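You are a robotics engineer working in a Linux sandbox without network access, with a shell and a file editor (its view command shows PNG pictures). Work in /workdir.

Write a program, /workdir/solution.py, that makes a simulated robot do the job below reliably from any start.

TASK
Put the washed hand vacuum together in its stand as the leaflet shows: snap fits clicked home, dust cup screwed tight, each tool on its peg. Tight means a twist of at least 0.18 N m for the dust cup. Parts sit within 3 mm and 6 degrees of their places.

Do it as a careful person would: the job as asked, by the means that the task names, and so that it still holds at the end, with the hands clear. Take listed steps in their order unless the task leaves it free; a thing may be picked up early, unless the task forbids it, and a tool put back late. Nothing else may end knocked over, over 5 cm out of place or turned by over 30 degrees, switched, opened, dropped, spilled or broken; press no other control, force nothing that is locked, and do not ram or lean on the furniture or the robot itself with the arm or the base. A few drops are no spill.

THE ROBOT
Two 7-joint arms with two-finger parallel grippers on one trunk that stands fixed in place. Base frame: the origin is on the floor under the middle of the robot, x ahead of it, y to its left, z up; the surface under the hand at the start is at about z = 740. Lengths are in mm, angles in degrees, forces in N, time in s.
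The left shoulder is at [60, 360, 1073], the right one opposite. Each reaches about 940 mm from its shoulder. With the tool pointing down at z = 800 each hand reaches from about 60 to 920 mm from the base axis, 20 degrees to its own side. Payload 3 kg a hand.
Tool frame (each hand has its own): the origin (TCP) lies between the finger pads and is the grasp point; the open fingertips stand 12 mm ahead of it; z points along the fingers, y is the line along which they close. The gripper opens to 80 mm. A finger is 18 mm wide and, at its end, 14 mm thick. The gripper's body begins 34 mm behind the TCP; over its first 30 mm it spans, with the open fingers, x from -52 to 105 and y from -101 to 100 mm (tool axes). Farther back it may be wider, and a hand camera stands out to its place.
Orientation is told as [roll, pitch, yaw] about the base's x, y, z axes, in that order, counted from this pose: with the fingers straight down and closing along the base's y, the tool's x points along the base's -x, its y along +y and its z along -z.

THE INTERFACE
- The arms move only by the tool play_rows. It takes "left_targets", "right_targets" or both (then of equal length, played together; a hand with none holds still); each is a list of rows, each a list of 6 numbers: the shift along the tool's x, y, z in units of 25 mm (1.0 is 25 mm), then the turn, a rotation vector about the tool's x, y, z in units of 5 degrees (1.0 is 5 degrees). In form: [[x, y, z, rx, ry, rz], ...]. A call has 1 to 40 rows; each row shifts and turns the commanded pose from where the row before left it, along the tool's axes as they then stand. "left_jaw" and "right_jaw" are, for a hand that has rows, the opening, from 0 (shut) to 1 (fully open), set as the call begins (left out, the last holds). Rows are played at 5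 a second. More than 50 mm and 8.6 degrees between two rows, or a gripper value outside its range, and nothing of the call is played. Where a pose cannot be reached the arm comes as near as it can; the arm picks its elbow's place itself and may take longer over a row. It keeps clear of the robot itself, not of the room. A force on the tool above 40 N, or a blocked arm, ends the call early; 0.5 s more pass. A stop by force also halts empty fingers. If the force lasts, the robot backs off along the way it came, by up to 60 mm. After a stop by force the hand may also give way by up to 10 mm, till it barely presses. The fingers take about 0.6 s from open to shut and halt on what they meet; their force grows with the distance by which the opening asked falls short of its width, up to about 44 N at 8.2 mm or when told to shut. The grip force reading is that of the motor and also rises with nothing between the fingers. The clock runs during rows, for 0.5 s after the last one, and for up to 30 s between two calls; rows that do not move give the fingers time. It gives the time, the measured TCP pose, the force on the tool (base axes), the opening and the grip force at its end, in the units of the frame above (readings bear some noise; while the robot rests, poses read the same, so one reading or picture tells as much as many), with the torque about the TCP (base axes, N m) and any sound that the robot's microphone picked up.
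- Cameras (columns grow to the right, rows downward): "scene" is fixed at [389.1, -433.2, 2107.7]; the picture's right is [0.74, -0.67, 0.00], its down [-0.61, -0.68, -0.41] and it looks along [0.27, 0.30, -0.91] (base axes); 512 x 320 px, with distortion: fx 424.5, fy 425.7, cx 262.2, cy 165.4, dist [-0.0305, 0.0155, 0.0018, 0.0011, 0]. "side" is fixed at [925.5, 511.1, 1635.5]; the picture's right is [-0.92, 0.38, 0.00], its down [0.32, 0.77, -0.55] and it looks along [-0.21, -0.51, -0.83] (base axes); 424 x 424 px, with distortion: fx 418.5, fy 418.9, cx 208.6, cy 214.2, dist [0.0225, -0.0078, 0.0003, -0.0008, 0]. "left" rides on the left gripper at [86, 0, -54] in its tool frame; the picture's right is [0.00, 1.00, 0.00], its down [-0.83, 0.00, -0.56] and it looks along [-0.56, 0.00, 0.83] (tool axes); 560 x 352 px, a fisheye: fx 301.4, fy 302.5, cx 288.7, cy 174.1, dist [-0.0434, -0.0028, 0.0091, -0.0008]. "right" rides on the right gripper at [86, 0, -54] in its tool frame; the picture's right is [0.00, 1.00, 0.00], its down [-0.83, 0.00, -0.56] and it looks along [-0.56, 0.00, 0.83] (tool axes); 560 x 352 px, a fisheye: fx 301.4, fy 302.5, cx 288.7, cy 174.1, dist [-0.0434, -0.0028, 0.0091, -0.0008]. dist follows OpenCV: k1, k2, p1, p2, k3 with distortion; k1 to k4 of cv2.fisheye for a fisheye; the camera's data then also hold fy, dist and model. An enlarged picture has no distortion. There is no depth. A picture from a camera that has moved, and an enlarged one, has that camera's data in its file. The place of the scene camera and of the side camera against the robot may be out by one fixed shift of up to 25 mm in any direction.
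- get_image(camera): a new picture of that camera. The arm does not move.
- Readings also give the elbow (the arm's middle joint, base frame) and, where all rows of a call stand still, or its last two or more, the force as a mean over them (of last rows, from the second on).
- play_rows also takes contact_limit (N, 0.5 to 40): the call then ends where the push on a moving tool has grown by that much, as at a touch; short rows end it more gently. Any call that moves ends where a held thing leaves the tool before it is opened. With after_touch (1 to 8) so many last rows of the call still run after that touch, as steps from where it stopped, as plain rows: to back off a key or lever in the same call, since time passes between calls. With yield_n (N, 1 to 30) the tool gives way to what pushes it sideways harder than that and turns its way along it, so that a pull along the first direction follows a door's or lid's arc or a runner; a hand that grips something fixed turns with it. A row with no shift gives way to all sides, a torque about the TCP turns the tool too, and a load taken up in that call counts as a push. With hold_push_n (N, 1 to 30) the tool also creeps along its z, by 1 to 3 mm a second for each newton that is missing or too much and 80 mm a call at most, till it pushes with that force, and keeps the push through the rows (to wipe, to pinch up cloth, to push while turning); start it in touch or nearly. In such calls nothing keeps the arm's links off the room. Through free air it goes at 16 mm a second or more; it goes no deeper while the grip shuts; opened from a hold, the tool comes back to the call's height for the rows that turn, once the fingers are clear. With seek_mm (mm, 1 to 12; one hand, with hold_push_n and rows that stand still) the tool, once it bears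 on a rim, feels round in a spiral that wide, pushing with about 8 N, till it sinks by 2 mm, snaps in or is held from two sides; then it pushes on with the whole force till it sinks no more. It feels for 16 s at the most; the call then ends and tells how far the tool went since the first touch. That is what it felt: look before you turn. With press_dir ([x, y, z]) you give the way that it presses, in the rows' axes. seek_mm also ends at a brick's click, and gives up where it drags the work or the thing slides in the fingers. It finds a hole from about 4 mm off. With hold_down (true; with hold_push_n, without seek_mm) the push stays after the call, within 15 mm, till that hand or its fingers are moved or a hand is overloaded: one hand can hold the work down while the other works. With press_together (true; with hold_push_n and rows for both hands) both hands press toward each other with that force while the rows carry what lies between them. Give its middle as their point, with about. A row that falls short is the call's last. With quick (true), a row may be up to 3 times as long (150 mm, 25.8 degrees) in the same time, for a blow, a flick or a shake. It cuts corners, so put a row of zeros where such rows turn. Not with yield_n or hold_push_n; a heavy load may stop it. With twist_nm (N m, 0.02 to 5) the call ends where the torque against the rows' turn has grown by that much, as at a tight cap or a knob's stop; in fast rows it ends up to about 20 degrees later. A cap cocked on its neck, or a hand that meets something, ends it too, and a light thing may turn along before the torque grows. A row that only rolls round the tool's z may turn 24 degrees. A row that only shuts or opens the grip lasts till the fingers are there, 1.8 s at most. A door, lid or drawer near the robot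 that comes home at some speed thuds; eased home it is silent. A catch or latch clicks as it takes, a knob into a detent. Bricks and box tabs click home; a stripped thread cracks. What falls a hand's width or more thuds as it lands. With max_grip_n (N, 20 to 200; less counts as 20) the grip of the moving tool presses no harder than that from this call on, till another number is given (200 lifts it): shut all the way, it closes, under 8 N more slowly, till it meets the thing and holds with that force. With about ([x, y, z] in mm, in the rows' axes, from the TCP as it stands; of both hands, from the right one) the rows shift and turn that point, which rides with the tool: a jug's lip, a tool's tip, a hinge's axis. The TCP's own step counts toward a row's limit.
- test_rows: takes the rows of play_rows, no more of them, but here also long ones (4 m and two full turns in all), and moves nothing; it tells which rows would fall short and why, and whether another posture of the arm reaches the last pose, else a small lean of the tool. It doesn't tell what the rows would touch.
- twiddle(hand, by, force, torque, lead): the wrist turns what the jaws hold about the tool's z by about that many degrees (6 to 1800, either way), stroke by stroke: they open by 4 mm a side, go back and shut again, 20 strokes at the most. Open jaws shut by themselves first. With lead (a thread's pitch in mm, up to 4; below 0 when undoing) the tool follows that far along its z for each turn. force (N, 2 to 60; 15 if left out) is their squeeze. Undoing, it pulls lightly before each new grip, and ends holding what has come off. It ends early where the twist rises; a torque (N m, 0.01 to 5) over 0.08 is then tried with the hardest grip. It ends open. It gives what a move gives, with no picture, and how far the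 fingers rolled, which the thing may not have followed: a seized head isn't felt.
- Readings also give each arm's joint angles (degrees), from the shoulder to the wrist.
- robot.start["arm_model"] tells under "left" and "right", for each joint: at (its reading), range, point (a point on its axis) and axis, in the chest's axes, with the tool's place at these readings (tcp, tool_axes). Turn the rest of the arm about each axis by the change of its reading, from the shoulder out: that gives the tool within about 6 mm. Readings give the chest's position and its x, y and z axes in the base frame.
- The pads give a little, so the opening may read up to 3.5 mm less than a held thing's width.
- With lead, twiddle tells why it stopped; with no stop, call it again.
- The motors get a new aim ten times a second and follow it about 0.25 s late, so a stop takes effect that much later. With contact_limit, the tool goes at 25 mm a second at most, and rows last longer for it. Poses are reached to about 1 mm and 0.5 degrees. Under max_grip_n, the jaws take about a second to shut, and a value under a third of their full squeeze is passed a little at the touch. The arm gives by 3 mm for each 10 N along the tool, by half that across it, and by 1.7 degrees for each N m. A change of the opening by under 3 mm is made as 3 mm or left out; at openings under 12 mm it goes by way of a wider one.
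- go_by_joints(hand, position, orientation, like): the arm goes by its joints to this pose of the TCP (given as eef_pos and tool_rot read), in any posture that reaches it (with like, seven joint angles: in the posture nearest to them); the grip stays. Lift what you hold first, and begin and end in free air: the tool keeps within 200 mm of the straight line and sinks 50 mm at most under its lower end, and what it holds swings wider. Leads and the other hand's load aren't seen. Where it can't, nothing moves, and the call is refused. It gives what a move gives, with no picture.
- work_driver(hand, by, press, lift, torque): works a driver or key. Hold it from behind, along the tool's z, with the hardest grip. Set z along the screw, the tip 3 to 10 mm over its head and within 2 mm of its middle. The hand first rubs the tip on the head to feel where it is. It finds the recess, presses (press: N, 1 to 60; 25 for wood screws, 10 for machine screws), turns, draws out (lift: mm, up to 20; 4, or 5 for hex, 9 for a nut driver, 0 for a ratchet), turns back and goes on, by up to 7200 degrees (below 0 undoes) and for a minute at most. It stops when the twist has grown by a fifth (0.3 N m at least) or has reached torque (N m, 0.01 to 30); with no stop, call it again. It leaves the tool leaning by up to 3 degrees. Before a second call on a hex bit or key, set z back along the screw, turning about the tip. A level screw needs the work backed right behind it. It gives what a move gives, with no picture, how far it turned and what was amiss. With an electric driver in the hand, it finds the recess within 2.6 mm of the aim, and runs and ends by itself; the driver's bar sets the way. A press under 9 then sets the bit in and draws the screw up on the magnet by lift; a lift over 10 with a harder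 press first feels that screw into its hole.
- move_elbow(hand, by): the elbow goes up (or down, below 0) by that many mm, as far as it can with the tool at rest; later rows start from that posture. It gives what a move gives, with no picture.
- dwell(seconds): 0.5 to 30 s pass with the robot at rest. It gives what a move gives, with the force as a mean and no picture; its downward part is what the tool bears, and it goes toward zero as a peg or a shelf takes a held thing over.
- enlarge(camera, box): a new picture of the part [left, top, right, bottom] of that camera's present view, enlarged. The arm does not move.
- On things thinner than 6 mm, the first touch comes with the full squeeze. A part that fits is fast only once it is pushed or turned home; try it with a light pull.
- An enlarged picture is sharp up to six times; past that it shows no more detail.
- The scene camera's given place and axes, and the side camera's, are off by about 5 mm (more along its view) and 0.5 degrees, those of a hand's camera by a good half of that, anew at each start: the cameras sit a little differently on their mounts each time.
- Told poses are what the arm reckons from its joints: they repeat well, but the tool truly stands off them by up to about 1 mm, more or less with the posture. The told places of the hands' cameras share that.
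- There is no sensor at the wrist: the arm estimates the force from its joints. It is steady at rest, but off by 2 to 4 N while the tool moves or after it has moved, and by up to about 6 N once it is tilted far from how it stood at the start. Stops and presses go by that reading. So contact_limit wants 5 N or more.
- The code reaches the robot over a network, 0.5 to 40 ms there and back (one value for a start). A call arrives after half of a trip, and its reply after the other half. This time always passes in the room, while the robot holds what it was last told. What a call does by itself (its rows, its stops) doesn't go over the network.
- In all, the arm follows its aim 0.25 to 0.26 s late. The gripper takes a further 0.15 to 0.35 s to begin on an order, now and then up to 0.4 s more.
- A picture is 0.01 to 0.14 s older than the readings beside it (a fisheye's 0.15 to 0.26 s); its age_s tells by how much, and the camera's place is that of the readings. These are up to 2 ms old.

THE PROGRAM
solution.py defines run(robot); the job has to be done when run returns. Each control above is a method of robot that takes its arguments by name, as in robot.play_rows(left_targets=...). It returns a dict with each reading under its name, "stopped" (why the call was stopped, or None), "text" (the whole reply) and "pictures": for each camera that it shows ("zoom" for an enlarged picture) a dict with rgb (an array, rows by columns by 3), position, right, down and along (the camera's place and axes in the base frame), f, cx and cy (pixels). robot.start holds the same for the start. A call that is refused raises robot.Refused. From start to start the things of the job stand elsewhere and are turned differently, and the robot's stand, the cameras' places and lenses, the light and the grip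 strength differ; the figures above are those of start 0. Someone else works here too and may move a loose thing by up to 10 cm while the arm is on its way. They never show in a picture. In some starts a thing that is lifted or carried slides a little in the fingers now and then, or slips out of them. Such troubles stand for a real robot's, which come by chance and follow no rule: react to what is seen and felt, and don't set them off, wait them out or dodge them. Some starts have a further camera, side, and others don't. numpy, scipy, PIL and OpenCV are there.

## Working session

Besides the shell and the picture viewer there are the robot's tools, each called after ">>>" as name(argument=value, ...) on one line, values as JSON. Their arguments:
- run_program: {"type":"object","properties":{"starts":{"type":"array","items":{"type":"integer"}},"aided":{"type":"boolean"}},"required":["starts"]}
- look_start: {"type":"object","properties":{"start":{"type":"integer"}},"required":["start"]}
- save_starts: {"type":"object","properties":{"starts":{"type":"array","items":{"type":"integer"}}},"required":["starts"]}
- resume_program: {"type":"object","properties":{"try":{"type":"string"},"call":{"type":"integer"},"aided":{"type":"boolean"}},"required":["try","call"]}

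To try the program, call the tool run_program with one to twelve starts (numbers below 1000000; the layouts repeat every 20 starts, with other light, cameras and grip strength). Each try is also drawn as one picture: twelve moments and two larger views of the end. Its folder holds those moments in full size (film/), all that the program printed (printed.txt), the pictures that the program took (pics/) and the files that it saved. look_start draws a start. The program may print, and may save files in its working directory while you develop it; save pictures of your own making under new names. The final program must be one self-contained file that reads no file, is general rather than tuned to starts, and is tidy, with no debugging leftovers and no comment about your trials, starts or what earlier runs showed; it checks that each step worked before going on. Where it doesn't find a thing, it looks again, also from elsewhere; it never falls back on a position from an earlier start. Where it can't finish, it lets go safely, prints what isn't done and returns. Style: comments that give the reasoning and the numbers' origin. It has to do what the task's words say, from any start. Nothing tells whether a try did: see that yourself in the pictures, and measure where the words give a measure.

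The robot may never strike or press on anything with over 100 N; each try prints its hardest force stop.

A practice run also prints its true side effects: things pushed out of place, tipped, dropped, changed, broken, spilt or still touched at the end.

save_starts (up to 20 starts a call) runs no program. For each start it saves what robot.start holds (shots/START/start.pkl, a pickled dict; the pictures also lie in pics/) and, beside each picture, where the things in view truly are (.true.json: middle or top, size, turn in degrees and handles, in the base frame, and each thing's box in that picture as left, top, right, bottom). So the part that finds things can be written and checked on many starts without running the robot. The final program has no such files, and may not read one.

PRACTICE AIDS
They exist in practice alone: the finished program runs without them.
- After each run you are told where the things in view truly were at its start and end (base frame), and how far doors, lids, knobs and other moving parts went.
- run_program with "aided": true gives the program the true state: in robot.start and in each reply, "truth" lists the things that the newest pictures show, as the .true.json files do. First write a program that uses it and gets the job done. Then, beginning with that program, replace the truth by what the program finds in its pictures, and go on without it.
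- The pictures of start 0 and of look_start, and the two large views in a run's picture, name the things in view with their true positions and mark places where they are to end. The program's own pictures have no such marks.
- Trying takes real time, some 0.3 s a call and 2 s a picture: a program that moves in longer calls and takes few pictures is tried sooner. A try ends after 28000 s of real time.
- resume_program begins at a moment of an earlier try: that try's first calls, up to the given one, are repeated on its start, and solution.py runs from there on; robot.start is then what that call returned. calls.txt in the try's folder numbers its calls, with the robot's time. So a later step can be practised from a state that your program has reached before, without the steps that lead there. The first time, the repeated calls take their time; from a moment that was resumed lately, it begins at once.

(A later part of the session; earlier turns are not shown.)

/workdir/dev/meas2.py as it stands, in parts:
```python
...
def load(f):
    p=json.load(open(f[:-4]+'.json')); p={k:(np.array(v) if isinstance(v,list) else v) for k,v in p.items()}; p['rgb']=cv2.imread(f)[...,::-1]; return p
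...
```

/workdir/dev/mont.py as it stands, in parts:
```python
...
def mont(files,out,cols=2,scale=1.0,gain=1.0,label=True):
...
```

```bash
cd /workdir; cat src/30_views.py src/40_kinematics.py dev/outlines.py dev/tmpdefs.py
```

```text
# ======================================================================================
# Pictures, and fitting shapes to their edges
# ======================================================================================

class Thing:
    def __init__(self, name, T):
        self.name, self.shape, self.T = name, SHAPES[name], T

    @property
    def centre(self):
        return apply(self.T, self.shape.middle)

    @property
    def axis(self):
        return self.T[:3, 2]

    @property
    def skin(self):
        return apply(self.T, self.shape.skin)

    @property
    def foot(self):
        return apply(self.T, self.shape.edge_at)[:, 2].min()

    def distance(self, points):
        return self.shape.distance(apply(inverse(self.T), points))


class Mount:
    """How far a hand camera truly sits off its told place (found by the calibration)."""

    def __init__(self):
        self.T = np.eye(4)


class View:
    """A picture from a hand camera, with the pose and the opening of that hand."""

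    def __init__(self, picture, mount, tool, opening):
        self.picture, self.mount, self.tool, self.opening = picture, mount, tool, opening
        u, _, v = np.linalg.svd(np.c_[picture["right"], picture["down"], picture["along"]])
        self.told = pose(u @ v, picture["position"])
        self.rgb = np.asarray(picture["rgb"])
        self.kept = {}

    @property
    def T(self):
        return self.told @ self.mount.T

    @property
    def eye(self):
        return self.T[:3, 3]

    def pixels(self, points):
        p = self.picture
        x, y, z = np.moveaxis(apply(inverse(self.T).astype(points.dtype), points), -1, 0)
        if p.get("model") == "fisheye":
            r = np.hypot(x, y) + 1e-6
            theta = np.minimum(np.arctan2(r, z), 1.4)
            k, t2 = [float(v) for v in p["dist"]], theta * theta
            s = theta * (1 + t2 * (k[0] + t2 * (k[1] + t2 * (k[2] + t2 * k[3])))) / r
        else:
            s = 1 / np.maximum(z, 1e-3)
        return np.stack([p["f"] * x * s + p["cx"], p.get("fy", p["f"]) * y * s + p["cy"]], -1)

    def within(self, uv, border=3):
        rows, cols = self.rgb.shape[:2]
        u, v = uv[..., 0], uv[..., 1]
        return (u > border) & (u < cols - 1 - border) & (v > border) & (v < rows - 1 - border)

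    def behind_hand(self, points):
        """Which points the hand's own fingers and body hide, with 1.5 mm to spare."""
        back = inverse(self.tool)
        eye = apply(back, self.eye)
        ray = apply(back, points) - eye
        ray[np.abs(ray) < 1e-6] = 1e-6
        hidden = np.zeros(len(points), bool)
        for low, high in np.concatenate([finger_boxes(self.opening), BODY_BOXES[:1]]):
            a, b = (low - 1.5 - eye) / ray, (high + 1.5 - eye) / ray
            enter, leave = np.minimum(a, b).max(1), np.maximum(a, b).min(1)
            hidden |= (enter < leave) & (enter < 1) & (leave > 0)
        return hidden

    def shows(self, points, others=()):
        seen = self.within(self.pixels(points)) & ~self.behind_hand(points)
        for other in others:
            back = inverse(other.T)
            seen[seen] = ~other.shape.blocks(apply(back, points[seen]), apply(back, self.eye))
        return seen

    def tones(self, blur):
        """The picture on a scale that lifts the dark tones, so that black parts keep their edges."""
        if blur not in self.kept:
            self.kept[blur] = cv2.GaussianBlur(100 * np.log(self.rgb.astype(np.float32) + 40), (0, 0), blur)
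        return self.kept[blur]

    def edges_near(self, points, tangents, reach):
        """Looks across each model edge, `reach` mm to either side.

        Gives the direction in space in which it looked, and for 31 places along it the offset in mm
        and the strength (0 to 1) of the picture edge there.
        """
        uv = self.pixels(points)
        slopes = np.stack([self.pixels(points + 0.1 * e) - uv for e in np.eye(3)], 1) / 0.1
        along = unit(np.einsum("nk,nkj->nj", tangents, slopes))
        across = along[:, ::-1] * (1, -1)
        direction = np.einsum("nkj,nj->nk", slopes, across)
        scale = np.maximum(np.linalg.norm(direction, axis=1), 1e-3)         # pixels per mm
        step = max(0.5, reach * np.median(scale) / 15)
        blur = 1.0 if step < 1.4 else 2.0 if step < 2.8 else 4.0
        places = np.arange(-17, 18) * step
        profile = 0
        for aside in (-2.0, 0.0, 2.0):
            at = (uv[:, None] + places[:, None] * across[:, None] + aside * along[:, None]).astype(np.float32)
            profile = profile + cv2.remap(self.tones(blur), at[..., 0], at[..., 1], cv2.INTER_LINEAR,
                                          borderMode=cv2.BORDER_REPLICATE) / 3
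        contrast = np.sqrt(np.mean((profile[:, 2:] - profile[:, :-2]) ** 2, 2)) / (2 * step) * 2.5 * math.hypot(blur, 1)
        left, middle, right = contrast[:, :-2], contrast[:, 1:-1], contrast[:, 2:]
        peak = (middle > left) & (middle >= right)
        fine = 0.5 * (left - right) / np.minimum(left + right - 2 * middle, -1e-6)
        offset = (places[2:-2] + np.clip(fine, -0.5, 0.5) * step) / scale[:, None]
        # A step of 8 on this scale is 8 % in brightness: plain to see, and well above the grain.
        return unit(direction), offset, np.where(peak, middle ** 2 / (middle ** 2 + 8.0 ** 2), 0)


def visible_edges(thing, view, others=()):
    index = thing.shape.edges_seen_from(apply(inverse(thing.T), view.eye))
    others = [o for o in others if o is not thing]
    return index[view.shows(apply(thing.T, thing.shape.edge_at[index]), others)]


def fit(things, views, slack, others=(), reaches=(3.0, 1.5, 0.8), mount=None):
    """Moves the things till their edges lie on those of the pictures.

    slack gives for each thing how far its pose may be out (mm along x, y, z, then degrees about
    them). With `mount`, that camera's place on its hand is fitted too. Returns for each thing the
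    share of its visible edge points that found an edge within about 0.5 mm.
    """
    spread = np.concatenate([np.asarray(s, float) * (1, 1, 1, *[math.radians(1)] * 3) for s in slack]
                            + [MOUNT_SLACK if mount else np.zeros(6)])
    moved = np.zeros(len(spread))
    found = [0.0] * len(things)
    for reach in reaches:
        blocks = []
        for (k, thing), view in itertools.product(enumerate(things), views):
            index = visible_edges(thing, view, [*things, *others])
            if len(index) < 10:
                continue
            points = apply(thing.T, thing.shape.edge_at[index])
            direction, offset, strength = view.edges_near(points, thing.shape.tangent[index] @ thing.T[:3, :3].T, reach)
            slope = np.zeros((len(index), len(spread)))
            slope[:, 6 * k:6 * k + 6] = np.c_[direction, np.cross(points - thing.centre, direction)]
            if view.mount is mount:
                axes = view.T[:3, :3]
                slope[:, -6:] = -np.c_[direction @ axes, np.cross(points - view.eye, direction) @ axes]
            blocks.append((slope * spread, offset, strength, np.full(len(index), k)))
        if not blocks:
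            break
        slope, offset, strength, owner = (np.concatenate(column) for column in zip(*blocks))
        step = np.zeros(len(spread))        # in units of the slack, so that the prior is the identity
        for width in reach * np.array([0.6, 0.5, 0.4, 0.33, 0.27, 0.27]):
            miss = offset - (slope @ step)[:, None]
            vote = strength * np.exp(-0.5 * (miss / width) ** 2)
            share = vote / (vote.sum(1, keepdims=True) + 0.1)
            # Neighbouring points err together, so each counts as a measurement good to 1 mm only.
            weight = share.sum(1)
            step = np.linalg.solve(slope.T @ (slope * weight[:, None]) + np.eye(len(step)),
                                   slope.T @ np.sum(share * offset, 1) - moved)
        moved += step
        miss = offset - (slope @ step)[:, None]
        hit = np.max(strength * np.exp(-0.5 * (miss / 0.4) ** 2), 1)
        for k, thing in enumerate(things):
            thing.T = about(nudge((step * spread)[6 * k:6 * k + 6]), thing.centre) @ thing.T
            found[k] = hit[owner == k].mean() if np.any(owner == k) else 0.0
        if mount:
            mount.T = mount.T @ nudge((step * spread)[-6:])
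    return found


# ======================================================================================
# Arm kinematics
# ======================================================================================

class Chain:
    """One arm's joints, from the model in robot.start. Works on many postures at once."""

    def __init__(self, model, chest):
        self.zero = np.array(model["at"], float)
        self.low, self.high = np.array(model["range"], float).T
        self.point = apply(chest, np.array(model["point"], float))
        self.axis = unit(np.array(model["axis"], float) @ chest[:3, :3].T)
        self.tool = chest @ pose(Rotation.from_matrix(np.transpose(model["tool_axes"])).as_matrix(), model["tcp"])
        self.cross = np.array([np.cross(np.eye(3), a) for a in self.axis])

    def forward(self, joints):
        """Tool poses (n, 4, 4), and each joint's point and axis (n, 7, 3)."""
        q = np.radians(joints - self.zero)[..., None, None]
        turns = np.eye(3) + np.sin(q) * self.cross + (1 - np.cos(q)) * (self.cross @ self.cross)
        R, t = np.broadcast_to(np.eye(3), (len(joints), 3, 3)), np.zeros((len(joints), 3))
        points, axes = [], []
        for j in range(7):
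            points.append(R @ self.point[j] + t)
            axes.append(R @ self.axis[j])
            R = R @ turns[:, j]
            t = points[-1] - R @ self.point[j]
        T = np.tile(np.eye(4), (len(joints), 1, 1))
        T[:, :3, :3], T[:, :3, 3] = R @ self.tool[:3, :3], R @ self.tool[:3, 3] + t
        return T, np.stack(points, 1), np.stack(axes, 1)

    def solve(self, goals, seeds, rounds=40, margin=4.0):
        """Damped least squares from the seeds, `margin` degrees inside the joints' ranges.

        Gives the postures, and which of them reach their goals.
        """
        q = np.array(np.broadcast_to(seeds, (len(goals), 7)), float)
        low, high = self.low + margin, self.high - margin
        live = np.arange(len(q))
        for _ in range(rounds):
            T, points, axes = self.forward(q[live])
            # 200 mm count as much as one radian: the hand's length from the wrist.
            error = np.c_[(goals[live, :3, 3] - T[:, :3, 3]) / 200,
                          rotvec(goals[live, :3, :3] @ T[:, :3, :3].transpose(0, 2, 1))]
            size = np.linalg.norm(error, axis=1)
            go = size > 0.002
            live, error, size = live[go], error[go], size[go]
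            if not len(live):
                break
            J = np.concatenate([np.cross(axes[go], T[go, None, :3, 3] - points[go]) / 200, axes[go]], 2)
            for _ in range(2):      # a joint that the step would take out of its range drops out
                damping = (0.001 + 0.05 * size ** 2)[:, None, None] * np.eye(6)
                step = np.degrees(J @ np.linalg.solve(J.transpose(0, 2, 1) @ J + damping, error[..., None]))[..., 0]
                J = J * ~(((q[live] <= low) & (step < 0)) | ((q[live] >= high) & (step > 0)))[..., None]
            step *= np.minimum(1, 25 / np.maximum(np.abs(step).max(1, keepdims=True), 1e-9))
            q[live] = np.clip(q[live] + step, low, high)
        reached = np.ones(len(q), bool)
        reached[live] = False
        return q, reached


PAINT_NAMES=['black','gold','white','grey','orange','blue','steel','mesh','paper','glass','teal','hole','wood','card','slate']
O=dict(
battery=[(0,0,'black'),(23,0,'black'),(24.5,1.5,'black'),(24.5,58,'black'),(19,58,'black'),(19,66,'black'),(17.5,68,'black'),(12,68,'gold'),(8,68,'black'),(0,68,'black')],
motor=[(0,12,'hole'),(19.5,12,'hole'),(19.5,3,'hole'),(21.5,0,'white'),(24.5,0,'white'),(24.5,23.5,'black'),(24.5,24.5,'white'),(24.5,26.5,'black'),(24.5,27.5,'white'),(24.5,29.5,'black'),(24.5,30.5,'white'),(24.5,32.5,'black'),(24.5,33.5,'white'),(24.5,54,'white'),(20.3,54,'grey'),(20.3,68.5,'grey'),(19.5,70,'grey'),(6,70,'grey'),(6,79,'grey'),(4.5,82,'grey'),(0,82,'grey')],
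ring=[(20.7,0,'orange'),(24.5,0,'orange'),(24.5,5,'orange'),(20.7,5,'orange')],
filter=[(0,14,'hole'),(6.3,14,'hole'),(6.3,2,'hole'),(8,0,'grey'),(12.5,0,'grey'),(12.5,4,'paper'),(12.5,36,'grey'),(12.5,38.5,'grey'),(11,40,'grey'),(0,40,'grey')],
foam=[(13,0,'blue'),(16.5,0,'blue'),(16.5,36,'blue'),(13,36,'blue')],
strainer=[(0,42,'hole'),(17.5,42,'hole'),(17.5,0,'steel'),(19.6,0,'steel'),(19.6,4,'mesh'),(19.6,38,'steel'),(19.6,42.5,'steel'),(18.3,45,'steel'),(0,45,'steel')],
cup=[(21.5,0,'slate'),(24.5,0,'slate'),(24.5,7,'glass'),(24.5,62,'glass'),(14,62,'grey'),(14,70,'grey'),(12.5,72,'grey'),(8,72,'hole'),(8,60,'glass'),(21.5,60,'glass')],
cone=[(16,0,'white'),(24.5,0,'white'),(24.5,10,'white'),(11,29,'white'),(9,29,'white'),(9,38,'white'),(6.5,38,'hole'),(6.5,11,'hole'),(14.5,11,'hole')],
tube=[(10,0,'white'),(12.5,0,'white'),(12.5,24,'white'),(11.5,85,'white'),(9,85,'white'),(9,100,'white'),(6.5,100,'hole'),(6.5,22,'hole'),(9.5,22,'hole')],
crevice=[(0,22,'hole'),(9.5,22,'hole'),(10,0,'black'),(12.5,0,'black'),(12.5,24,'black'),(5,40,'black',6,1),(3,85,'black',7,1),(0,85,'black')],
brush=[(0,22,'hole'),(9.5,22,'hole'),(10,0,'teal'),(12.5,0,'teal'),(12.5,24,'teal'),(15,32,'teal'),(14,32,'black'),(16.5,52,'black'),(0,52,'black')],
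mattress=[(0,22,'hole'),(9.5,22,'hole'),(10,0,'grey'),(12.5,0,'grey'),(12.5,24,'grey'),(4,52,'grey',2,23.5),(4,58,'grey',2,23.5),(0,58,'grey')],
plate=[(0,0,'grey'),(20,0,'grey',120,40),(20,18,'grey',120,40),(18,20,'grey',120,40),(0,20,'grey')],
socket=[(25,20,'grey'),(31.5,20,'grey'),(30,46,'grey'),(27.5,46,'hole')],
peg=[(0,20,'grey'),(9,20,'grey'),(9,37,'grey'),(7,41,'grey'),(0,41,'grey')],
)
import sys,pickle; sys.path.insert(0,'dev')
exec(open('src/10_geometry.py').read()); exec(open('src/20_solids.py').read()); exec(open('src/30_views.py').read()); exec(open('dev/outlines.py').read())
MOUNT_SLACK=np.array([3,3,3,.008,.008,.008])
BODY_BOXES=np.array([[[-22,-101,-108],[22,101,-34]]],float)
def finger_boxes(w):
    one=np.array([[[-9,0,-6.5],[9,14,12]],[[-10.5,6,-22],[10.5,22,-6]],[[-11.5,9,-34],[11.5,26,-22]]],float)+[0,w/2,0]
    o=one*[1,-1,1]; return np.concatenate([one,np.stack([o.min(1),o.max(1)],1)])
def mk(O):
    S={k:Shape(Solid(v)) for k,v in O.items() if k not in('plate','socket','peg')}
    S['stand']=Shape(Solid(O['plate'],spacing=3),Solid(O['socket'],(-95,0,0)),*[Solid(O['peg'],(x,0,0)) for x in(-25,20,65,110)])
    return S
SHAPES=mk(O)
NAMES={'battery pack':'battery','motor unit':'motor','sealing ring':'ring','pleated filter':'filter','foam sleeve':'foam','mesh strainer':'strainer','dust cup':'cup','nose cone':'cone','extension tube':'tube','crevice nozzle':'crevice','dusting brush':'brush','mattress nozzle':'mattress','vacuum stand':'stand'}
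def draw(view,things,others=(),gain=1.0,col=(0,255,0),im=None):
    if im is None: im=(255*(view.rgb[...,::-1]/255.)**.8).astype(np.uint8).copy()
    for t in things:
        i=visible_edges(t,view,[*things,*others])
        for u,v in view.pixels(apply(t.T,t.shape.edge_at[i])): cv2.circle(im,(int(round(u*16)),int(round(v*16))),12,col,-1,cv2.LINE_AA,4)
    return im
```

```bash
cd /workdir; cat dev/base0.py; cat dev/meas4.py; cat solution.py; ls runs | tail -30; cat dev/mont.py
```

```text
import numpy as np, cv2, math, os, sys, time
from scipy.spatial.transform import Rotation as Rot
R0=np.diag([-1.,1.,-1.])
def rot(r=0,p=0,y=0): return Rot.from_euler('xyz',[r,p,y],degrees=True).as_matrix()@R0
def rpy(R): return Rot.from_matrix(R@R0).as_euler('xyz',degrees=True)
class Bot:
    def __init__(s,robot):
        s.r=robot; s.last=robot.start; s.cmd={}
        s.truth={}
        s.note(robot.start)
        for h in('left','right'): s.cmd[h]=s.pose(h)
    def note(s,r):
        if 'left_eef_pos' in r: s.last=r
        for t in r.get('truth',[]) or []: s.truth[t['name']]=t
        return r
    def pose(s,h): return np.array(s.last[h+'_eef_pos'],float),rot(*s.last[h+'_tool_rot'])
    def rows(s,h,p,R,step=40,dstep=7.5,frm=None):
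        p0,Ra=frm or s.cmd[h]
        p=np.array(p,float)
        rv=Rot.from_matrix(Ra.T@R).as_rotvec()
        n=max(1,math.ceil(np.linalg.norm(p-p0)/step),math.ceil(np.degrees(np.linalg.norm(rv))/dstep))
        out=[]; Rc=Ra
        for i in range(n):
            out.append([*(Rc.T@(p-p0)/n/25),*(np.degrees(rv)/n/5)])
            Rc=Rc@Rot.from_rotvec(rv/n).as_matrix()
        return [[float(x) for x in r] for r in out]
    def move(s,h,p,R=None,jaw=None,step=40,still=0,**kw):
        if R is None: R=s.cmd[h][1]
        rows=s.rows(h,p,R,step)+[[0.]*6]*still
        for i in range(0,len(rows),40):
            a={h+'_targets':rows[i:i+40],**kw}
            if jaw is not None: a[h+'_jaw']=jaw
            r=s.note(s.r.play_rows(**a))
            if r['stopped']: break
        s.cmd[h]=(np.array(p,float),R)
        if r['stopped']: s.cmd[h]=s.pose(h)
        return r
    def show(s,h,tag=''):
        l=s.last
        print(tag,l['clock'],l[h+'_eef_pos'],l[h+'_tool_rot'],'F',l[h+'_wrist_force'],'T',l[h+'_torque'],'w',l[h+'_gripper_width'],l[h+'_grip_force'],'q',l[h+'_joint angles'],l['stopped'])
def project(pic,P):
    P=np.asarray(P,float); d=P-np.asarray(pic['position'])
    x,y,z=d@pic['right'],d@pic['down'],d@pic['along']
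    if pic.get('model')=='fisheye':
        r=np.hypot(x,y)+1e-9; t=np.arctan2(r,z); k=pic['dist']; t2=t*t
        s=t*(1+t2*(k[0]+t2*(k[1]+t2*(k[2]+t2*k[3]))))/r
        return np.stack([pic['f']*x*s+pic['cx'],pic['fy']*y*s+pic['cy']],-1)
    x,y=x/z,y/z
    if 'dist' in pic:
        k1,k2,p1,p2,k3=pic['dist']; r2=x*x+y*y; s=1+r2*(k1+r2*(k2+r2*k3))
        x,y=x*s+2*p1*x*y+p2*(r2+2*x*x),y*s+p1*(r2+2*y*y)+2*p2*x*y
    return np.stack([pic['f']*x+pic['cx'],pic.get('fy',pic['f'])*y+pic['cy']],-1)
def zoom(robot,cam,pic,P,rad):
    c=project(pic,P); r=rad*pic['f']/np.linalg.norm(np.array(P)-pic['position'])
    H,W=pic['rgb'].shape[:2]
    box=[int(max(0,c[0]-r)),int(max(0,c[1]-r)),int(min(W,c[0]+r)),int(min(H,c[1]+r))]
    return robot.enlarge(camera=cam,box=box)['pictures']['zoom']
def brief(r,h,tag=''):
    extra=[l for l in r['text'].split('\n') if not l.startswith(('left','right','chest','clock'))]
    print(tag,r.get('clock'),r.get(h+'_eef_pos'),r.get(h+'_tool_rot'),'F',r.get(h+'_wrist_force'),'T',r.get(h+'_torque'),'w',r.get(h+'_gripper_width'),r.get(h+'_grip_force'),extra)
class Exp(Bot):
    def fine(s,h,p,R=None,**kw):
        s.move(h,p,R,still=4,**kw); R=s.cmd[h][1]
        s.cmd[h]=s.pose(h)
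        if np.linalg.norm(s.cmd[h][0]-p)>.3: s.move(h,p,R,still=3)
    def jaw(s,h,w,**kw):
        return s.note(s.r.play_rows(**{h+'_targets':[[0.]*6]*4,h+'_jaw':w/80},**kw))
    def where(s,h,*names):
        s.note(s.r.get_image(camera=h)); 
        for n in names: t=s.truth[n]; print('   truth',n,t['centre'],t['yaw'],t['tilt'],t['foot_top_z'])
    def pick(s,h,n,dz,yaw=0,off=(0,0),w=None,grip=200,hi=960):
        t=s.truth[n]; c=np.array(t['centre']); p=np.array([c[0]+off[0],c[1]+off[1],t['foot_top_z'][0]+dz])
        s.move(h,[*s.cmd[h][0][:2],max(hi,s.cmd[h][0][2])]); s.move(h,[*p[:2],hi],rot(0,0,yaw),jaw=(w or t['size'][0]+16)/80); s.fine(h,p+[0,0,50]); brief(s.move(h,p,step=15,still=2),h,'at '+n)
        brief(s.jaw(h,0,max_grip_n=grip),h,'shut'); brief(s.move(h,[*p[:2],hi],step=25,still=2),h,'lifted'); s.where(h,n)
def snap(robot,h,P,rad,name):
    pic=robot.get_image(camera=h)['pictures'][h]
    z=zoom(robot,h,pic,P,rad); cv2.imwrite(name+'.png',z['rgb'][...,::-1])
def byj(b,h,p,R,like=None):
    kw={} if like is None else {'like':like}
    r=b.note(b.r.go_by_joints(hand=h,position=[float(x) for x in p],orientation=[float(x) for x in rpy(R)],**kw)); b.cmd[h]=(np.array(p,float),R); return r
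def frame(z,x):
    z=np.array(z,float); z/=np.linalg.norm(z); x=np.array(x,float); x-=z*(x@z); x/=np.linalg.norm(x); return np.c_[x,np.cross(z,x),z]
def hd(a): return np.array([math.cos(math.radians(a)),math.sin(math.radians(a)),0])
exec(open('dev/tmpdefs.py').read())
from mont import mont
import time
def loadrun(d):
    T,out=pickle.load(open(d+'/views.pkl','rb')); M={'left':Mount(),'right':Mount()}
    V=[(n,h,View(p,M[h],pose(pr[1],pr[0]),w)) for n,h,p,pr,w in out]
    th={}
    for n,t in T.items():
        if n not in NAMES: continue
        k=NAMES[n]; S=SHAPES[k]
        if t['tilt']<45: th[k]=Thing(k,shift(t['centre'][0],t['centre'][1],t['foot_top_z'][0])@turn(Z,t['yaw']))
    for h in M:
        vs=[v for n,hh,v in V if hh==h and n=='stand']
        f=fit([th['stand']],vs,[(3,3,3,.01,.01,1)],reaches=(6,4,3,1.5,.8),mount=M[h])
        print(h,f,M[h].T[:3,3].round(2),np.degrees(rotvec(M[h].T[:3,:3])).round(2),th['stand'].T[:3,3].round(2),heading(th['stand'].T[:3,0]),'mount in tool',(inverse(vs[0].tool)@vs[0].T)[:3,3].round(2))
    for n,t in T.items():
        k=NAMES.get(n)
        if k in(None,'stand'): continue
        vs=[v for nn,hh,v in V if nn==n]
        if k not in th:
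            best=[]
            for a in range(0,360,20):
                x=Thing(k,shift(*t['centre'])@turn(Z,a)@turn(Y,90)@shift(-SHAPES[k].middle)); best.append((fit([x],vs[:2],[(2,2,1,1,1,15)],th.values(),reaches=(5,3,1.5))[0],a,x))
            th[k]=max(best)[2]
        f=fit([th[k]],vs,[(2,2,2,.1,.1,5)],th.values(),reaches=(4,3,1.5,.8))
        print('  ',k,np.round(f,2),(th[k].centre-t['centre']).round(1),round(th[k].foot,1),'axis',round(heading(th[k].axis)) if t['tilt']>45 else round(heading(th[k].T[:3,0])),t['yaw'])
    return T,V,th
if __name__=='__main__':
    sys.path.insert(0,'.')
    t0=time.time()
    T,V,th=loadrun('runs/008_start9'); T,V,th=loadrun('runs/008_start17'); print(time.time()-t0)
    ims=[draw([v for n,h,v in V if NAMES.get(n,n)==k][j],[th[k]],th.values()) for k,j in[('stand',0),('stand',3),('motor',0),('filter',0),('crevice',0),('crevice',1),('mattress',0),('mattress',2),('cup',1)]]
    mont(ims,'v/a.png',3,1,1)
import numpy as np, cv2, math, os, sys, time
from scipy.spatial.transform import Rotation as Rot
R0=np.diag([-1.,1.,-1.])
def rot(r=0,p=0,y=0): return Rot.from_euler('xyz',[r,p,y],degrees=True).as_matrix()@R0
def rpy(R): return Rot.from_matrix(R@R0).as_euler('xyz',degrees=True)
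class Bot:
    def __init__(s,robot):
        s.r=robot; s.last=robot.start; s.cmd={}
        s.truth={}
        s.note(robot.start)
        for h in('left','right'): s.cmd[h]=s.pose(h)
    def note(s,r):
        if 'left_eef_pos' in r: s.last=r
        for t in r.get('truth',[]) or []: s.truth[t['name']]=t
        return r
    def pose(s,h): return np.array(s.last[h+'_eef_pos'],float),rot(*s.last[h+'_tool_rot'])
    def rows(s,h,p,R,step=40,dstep=7.5,frm=None):
        p0,Ra=frm or s.cmd[h]
        p=np.array(p,float)
        rv=Rot.from_matrix(Ra.T@R).as_rotvec()
        n=max(1,math.ceil(np.linalg.norm(p-p0)/step),math.ceil(np.degrees(np.linalg.norm(rv))/dstep))
        out=[]; Rc=Ra
        for i in range(n):
            out.append([*(Rc.T@(p-p0)/n/25),*(np.degrees(rv)/n/5)])
            Rc=Rc@Rot.from_rotvec(rv/n).as_matrix()
        return [[float(x) for x in r] for r in out]
    def move(s,h,p,R=None,jaw=None,step=40,still=0,**kw):
        if R is None: R=s.cmd[h][1]
        rows=s.rows(h,p,R,step)+[[0.]*6]*still
        for i in range(0,len(rows),40):
            a={h+'_targets':rows[i:i+40],**kw}
            if jaw is not None: a[h+'_jaw']=jaw
            r=s.note(s.r.play_rows(**a))
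            if r['stopped']: break
        s.cmd[h]=(np.array(p,float),R)
        if r['stopped']: s.cmd[h]=s.pose(h)
        return r
    def show(s,h,tag=''):
        l=s.last
        print(tag,l['clock'],l[h+'_eef_pos'],l[h+'_tool_rot'],'F',l[h+'_wrist_force'],'T',l[h+'_torque'],'w',l[h+'_gripper_width'],l[h+'_grip_force'],'q',l[h+'_joint angles'],l['stopped'])
def project(pic,P):
    P=np.asarray(P,float); d=P-np.asarray(pic['position'])
    x,y,z=d@pic['right'],d@pic['down'],d@pic['along']
    if pic.get('model')=='fisheye':
        r=np.hypot(x,y)+1e-9; t=np.arctan2(r,z); k=pic['dist']; t2=t*t
        s=t*(1+t2*(k[0]+t2*(k[1]+t2*(k[2]+t2*k[3]))))/r
        return np.stack([pic['f']*x*s+pic['cx'],pic['fy']*y*s+pic['cy']],-1)
    x,y=x/z,y/z
    if 'dist' in pic:
        k1,k2,p1,p2,k3=pic['dist']; r2=x*x+y*y; s=1+r2*(k1+r2*(k2+r2*k3))
        x,y=x*s+2*p1*x*y+p2*(r2+2*x*x),y*s+p1*(r2+2*y*y)+2*p2*x*y
    return np.stack([pic['f']*x+pic['cx'],pic.get('fy',pic['f'])*y+pic['cy']],-1)
def zoom(robot,cam,pic,P,rad):
    c=project(pic,P); r=rad*pic['f']/np.linalg.norm(np.array(P)-pic['position'])
    H,W=pic['rgb'].shape[:2]
    box=[int(max(0,c[0]-r)),int(max(0,c[1]-r)),int(min(W,c[0]+r)),int(min(H,c[1]+r))]
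    return robot.enlarge(camera=cam,box=box)['pictures']['zoom']
def brief(r,h,tag=''):
    extra=[l for l in r['text'].split('\n') if not l.startswith(('left','right','chest','clock'))]
    print(tag,r.get('clock'),r.get(h+'_eef_pos'),r.get(h+'_tool_rot'),'F',r.get(h+'_wrist_force'),'T',r.get(h+'_torque'),'w',r.get(h+'_gripper_width'),r.get(h+'_grip_force'),extra)
class Exp(Bot):
    def fine(s,h,p,R=None,**kw):
        s.move(h,p,R,still=4,**kw); R=s.cmd[h][1]
        s.cmd[h]=s.pose(h)
        if np.linalg.norm(s.cmd[h][0]-p)>.3: s.move(h,p,R,still=3)
    def jaw(s,h,w,**kw):
        return s.note(s.r.play_rows(**{h+'_targets':[[0.]*6]*4,h+'_jaw':w/80},**kw))
    def where(s,h,*names):
        s.note(s.r.get_image(camera=h)); 
        for n in names: t=s.truth[n]; print('   truth',n,t['centre'],t['yaw'],t['tilt'],t['foot_top_z'])
    def pick(s,h,n,dz,yaw=0,off=(0,0),w=None,grip=200,hi=960):
        t=s.truth[n]; c=np.array(t['centre']); p=np.array([c[0]+off[0],c[1]+off[1],t['foot_top_z'][0]+dz])
        s.move(h,[*s.cmd[h][0][:2],max(hi,s.cmd[h][0][2])]); s.move(h,[*p[:2],hi],rot(0,0,yaw),jaw=(w or t['size'][0]+16)/80); s.fine(h,p+[0,0,50]); brief(s.move(h,p,step=15,still=2),h,'at '+n)
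        brief(s.jaw(h,0,max_grip_n=grip),h,'shut'); brief(s.move(h,[*p[:2],hi],step=25,still=2),h,'lifted'); s.where(h,n)
def snap(robot,h,P,rad,name):
    pic=robot.get_image(camera=h)['pictures'][h]
    z=zoom(robot,h,pic,P,rad); cv2.imwrite(name+'.png',z['rgb'][...,::-1])
def byj(b,h,p,R,like=None):
    kw={} if like is None else {'like':like}
    r=b.note(b.r.go_by_joints(hand=h,position=[float(x) for x in p],orientation=[float(x) for x in rpy(R)],**kw)); b.cmd[h]=(np.array(p,float),R); return r
def frame(z,x):
    z=np.array(z,float); z/=np.linalg.norm(z); x=np.array(x,float); x-=z*(x@z); x/=np.linalg.norm(x); return np.c_[x,np.cross(z,x),z]
def hd(a): return np.array([math.cos(math.radians(a)),math.sin(math.radians(a)),0])
import pickle
def run(robot):
    b=Exp(robot); out=[]
    for h,s in (('left',1),('right',-1)):
        b.move(h,[480,s*420,1040],rot(0,0,0))
    for h,s in (('left',1),('right',-1)):
        for x,y,yaw in ((700,450,-90),(720,180,-90),(640,100,0),(720,30,90),(700,250,90),(580,350,0)):
            r=b.move(h,[x,s*y,1010],rot(0,0,s*yaw),still=4,step=48)
            pic=b.note(robot.get_image(camera=h))['pictures'][h]
            out.append(('survey',h,pic,b.pose(h),r[h+'_gripper_width']))
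            if r['stopped']: print(h,x,y,r['stopped'])
        b.move(h,[420,s*420,1060],rot(0,0,0))
    pickle.dump((b.truth,out,{k:v for k,v in robot.start.items() if k not in('pictures','truth')}),open('views.pkl','wb'))
004_start5
005_start9
006_start9
007_start9
008_start17
008_start9
009_start9
010_start9
011_start9
012_start9
013_start9
014_start9
015_start9
016_start9
017_start9
018_start9
019_start9
020_start9
021_start9
022_start9
023_start100
023_start101
023_start102
023_start103
023_start104
023_start105
023_start106
023_start107
023_start108
023_start109
import sys, cv2, numpy as np
def mont(files,out,cols=2,scale=1.0,gain=1.0,label=True):
    ims=[]
    for f in files:
        im=cv2.imread(f) if isinstance(f,str) else f
        im=np.clip(im.astype(np.float32)*gain,0,255).astype(np.uint8)
        if scale!=1: im=cv2.resize(im,None,fx=scale,fy=scale,interpolation=cv2.INTER_CUBIC if scale>1 else cv2.INTER_AREA)
        if label and isinstance(f,str): cv2.putText(im,'/'.join(f.split('/')[-3::2]),(3,12),0,0.4,(0,255,255),1)
        ims.append(im)
    h=max(i.shape[0] for i in ims); w=max(i.shape[1] for i in ims)
    rows=(len(ims)+cols-1)//cols
    M=np.zeros((rows*h,cols*w,3),np.uint8)
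    for k,i in enumerate(ims): M[k//cols*h:k//cols*h+i.shape[0],k%cols*w:k%cols*w+i.shape[1]]=i
    cv2.imwrite(out,M)
if __name__=='__main__':
    mont(sys.argv[5:],sys.argv[1],int(sys.argv[2]),float(sys.argv[3]),float(sys.argv[4]))
```

View /workdir/start0/pics/000_scene.png

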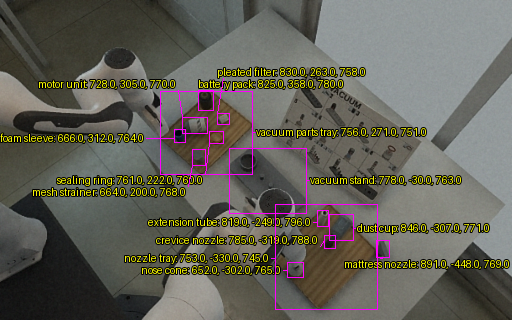

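```bash
cd /workdir; cat > dev/s1.py <<'E'
import pickle,sys,numpy as np
sys.path.insert(0,'dev')
from mont import mont
T,out,st=pickle.load(open('runs/023_start%s/views.pkl'%sys.argv[1],'rb'))
for k,v in T.items(): print(k,v)
mont([np.asarray(o[2]['rgb'])[...,::-1] for o in out],'v/a.png',3,0.95,1.0)
print({k:v for k,v in out[0][2].items() if k!='rgb'})
E
python dev/s1.py 100
```

```text
battery pack {'name': 'battery pack', 'centre': [825.0, 357.0, 780.0], 'size': [49.0, 49.0, 68.0], 'yaw': 67.0, 'tilt': 0, 'foot_top_z': [746.0, 814.0]}
sealing ring {'name': 'sealing ring', 'centre': [761.0, 221.0, 760.0], 'size': [49.0, 49.0, 5.0], 'yaw': -84.0, 'tilt': 0, 'foot_top_z': [758.0, 763.0]}
foam sleeve {'name': 'foam sleeve', 'centre': [666.0, 312.0, 764.0], 'size': [33.0, 33.0, 36.0], 'yaw': -84.0, 'tilt': 0, 'foot_top_z': [746.0, 782.0]}
mesh strainer {'name': 'mesh strainer', 'centre': [664.0, 199.0, 768.0], 'size': [39.0, 39.0, 45.0], 'yaw': -160.0, 'tilt': 0, 'foot_top_z': [746.0, 791.0]}
extension tube {'name': 'extension tube', 'centre': [819.0, -249.0, 796.0], 'size': [25.0, 25.0, 100.0], 'yaw': -167.0, 'tilt': 0, 'foot_top_z': [746.0, 846.0]}
crevice nozzle {'name': 'crevice nozzle', 'centre': [785.0, -319.0, 788.0], 'size': [25.0, 25.0, 85.0], 'yaw': -13.0, 'tilt': 0, 'foot_top_z': [746.0, 831.0]}
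dusting brush {'name': 'dusting brush', 'centre': [717.0, -256.0, 772.0], 'size': [33.0, 33.0, 52.0], 'yaw': 91.0, 'tilt': 0, 'foot_top_z': [746.0, 798.0]}
mattress nozzle {'name': 'mattress nozzle', 'centre': [891.0, -448.0, 769.0], 'size': [25.0, 55.0, 58.0], 'yaw': -29.0, 'tilt': 0, 'foot_top_z': [740.0, 798.0]}
motor unit {'name': 'motor unit', 'centre': [728.0, 305.0, 770.0], 'size': [49.0, 49.0, 82.0], 'yaw': 150.0, 'tilt': 90, 'foot_top_z': [746.0, 795.0]}
pleated filter {'name': 'pleated filter', 'centre': [830.0, 263.0, 758.0], 'size': [25.0, 25.0, 40.0], 'yaw': -5.0, 'tilt': 90, 'foot_top_z': [746.0, 771.0]}
dust cup {'name': 'dust cup', 'centre': [845.0, -308.0, 771.0], 'size': [49.0, 49.0, 72.0], 'yaw': 98.0, 'tilt': 90, 'foot_top_z': [742.0, 799.0]}
nose cone {'name': 'nose cone', 'centre': [652.0, -302.0, 765.0], 'size': [49.0, 49.0, 38.0], 'yaw': -91.0, 'tilt': 0, 'foot_top_z': [746.0, 784.0]}
vacuum parts tray {'name': 'vacuum parts tray', 'centre': [756.0, 271.0, 751.0], 'size': [220.0, 270.0, 22.0], 'yaw': -84.0, 'tilt': 0, 'foot_top_z': [740.0, 762.0]}
nozzle tray {'name': 'nozzle tray', 'centre': [753.0, -330.0, 745.0], 'size': [220.0, 270.0, 10.0], 'yaw': -90.0, 'tilt': 0, 'foot_top_z': [740.0, 750.0]}
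vacuum stand {'name': 'vacuum stand', 'centre': [778.0, -30.0, 763.0], 'size': [280.0, 120.0, 46.0], 'yaw': -90.0, 'tilt': 0, 'foot_top_z': [740.0, 786.0]}
vacuum leaflet {'name': 'vacuum leaflet', 'centre': [1049.0, -109.0, 873.0], 'size': [420.0, 193.0, 265.0], 'yaw': -82.0, 'tilt': 0, 'foot_top_z': [740.0, 1005.0]}
{'position': array([ 699.9,  535.2, 1062.5]), 'right': array([ 1.    ,  0.0035, -0.0033]), 'down': array([ 0.0047, -0.8276,  0.5614]), 'along': array([-8.000e-04, -5.614e-01, -8.276e-01]), 'f': 301.4, 'cx': 288.7, 'cy': 174.1, 'fy': 302.5, 'dist': array([-0.0434, -0.0028,  0.0091, -0.0008]), 'model': 'fisheye', 'age_s': 0.233}
```

View /workdir/v/a.png

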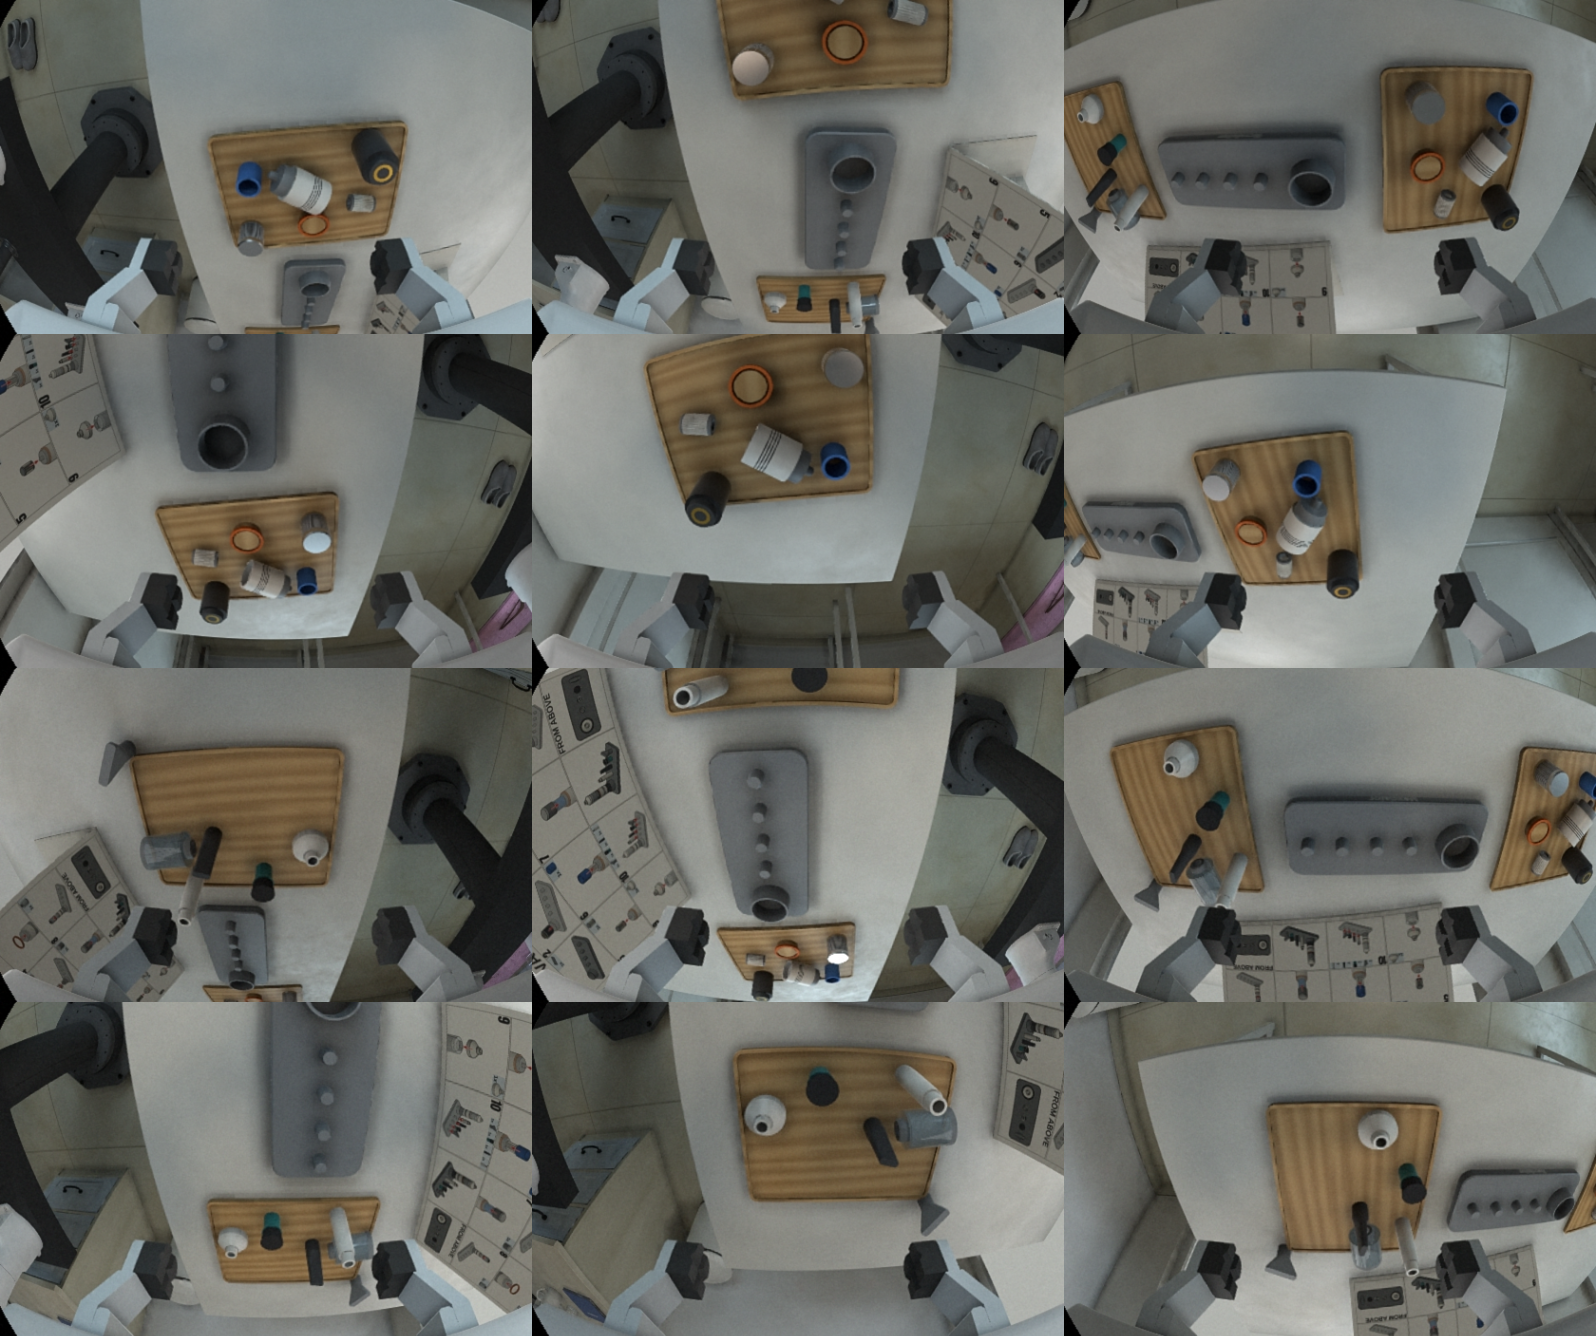

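```bash
cd /workdir; cat > dev/s2.py <<'E'
import pickle,sys,numpy as np
sys.path.insert(0,'dev')
from mont import mont
ims=[]
for s in range(101,110):
    T,out,st=pickle.load(open('runs/023_start%d/views.pkl'%s,'rb'))
    ims+=[np.asarray(out[k][2]['rgb'])[:290,70:490,::-1] for k in (4,10)]
mont(ims,'v/a.png',4,0.95,1.0)
E
python dev/s2.py
```

```text
(no output)
```

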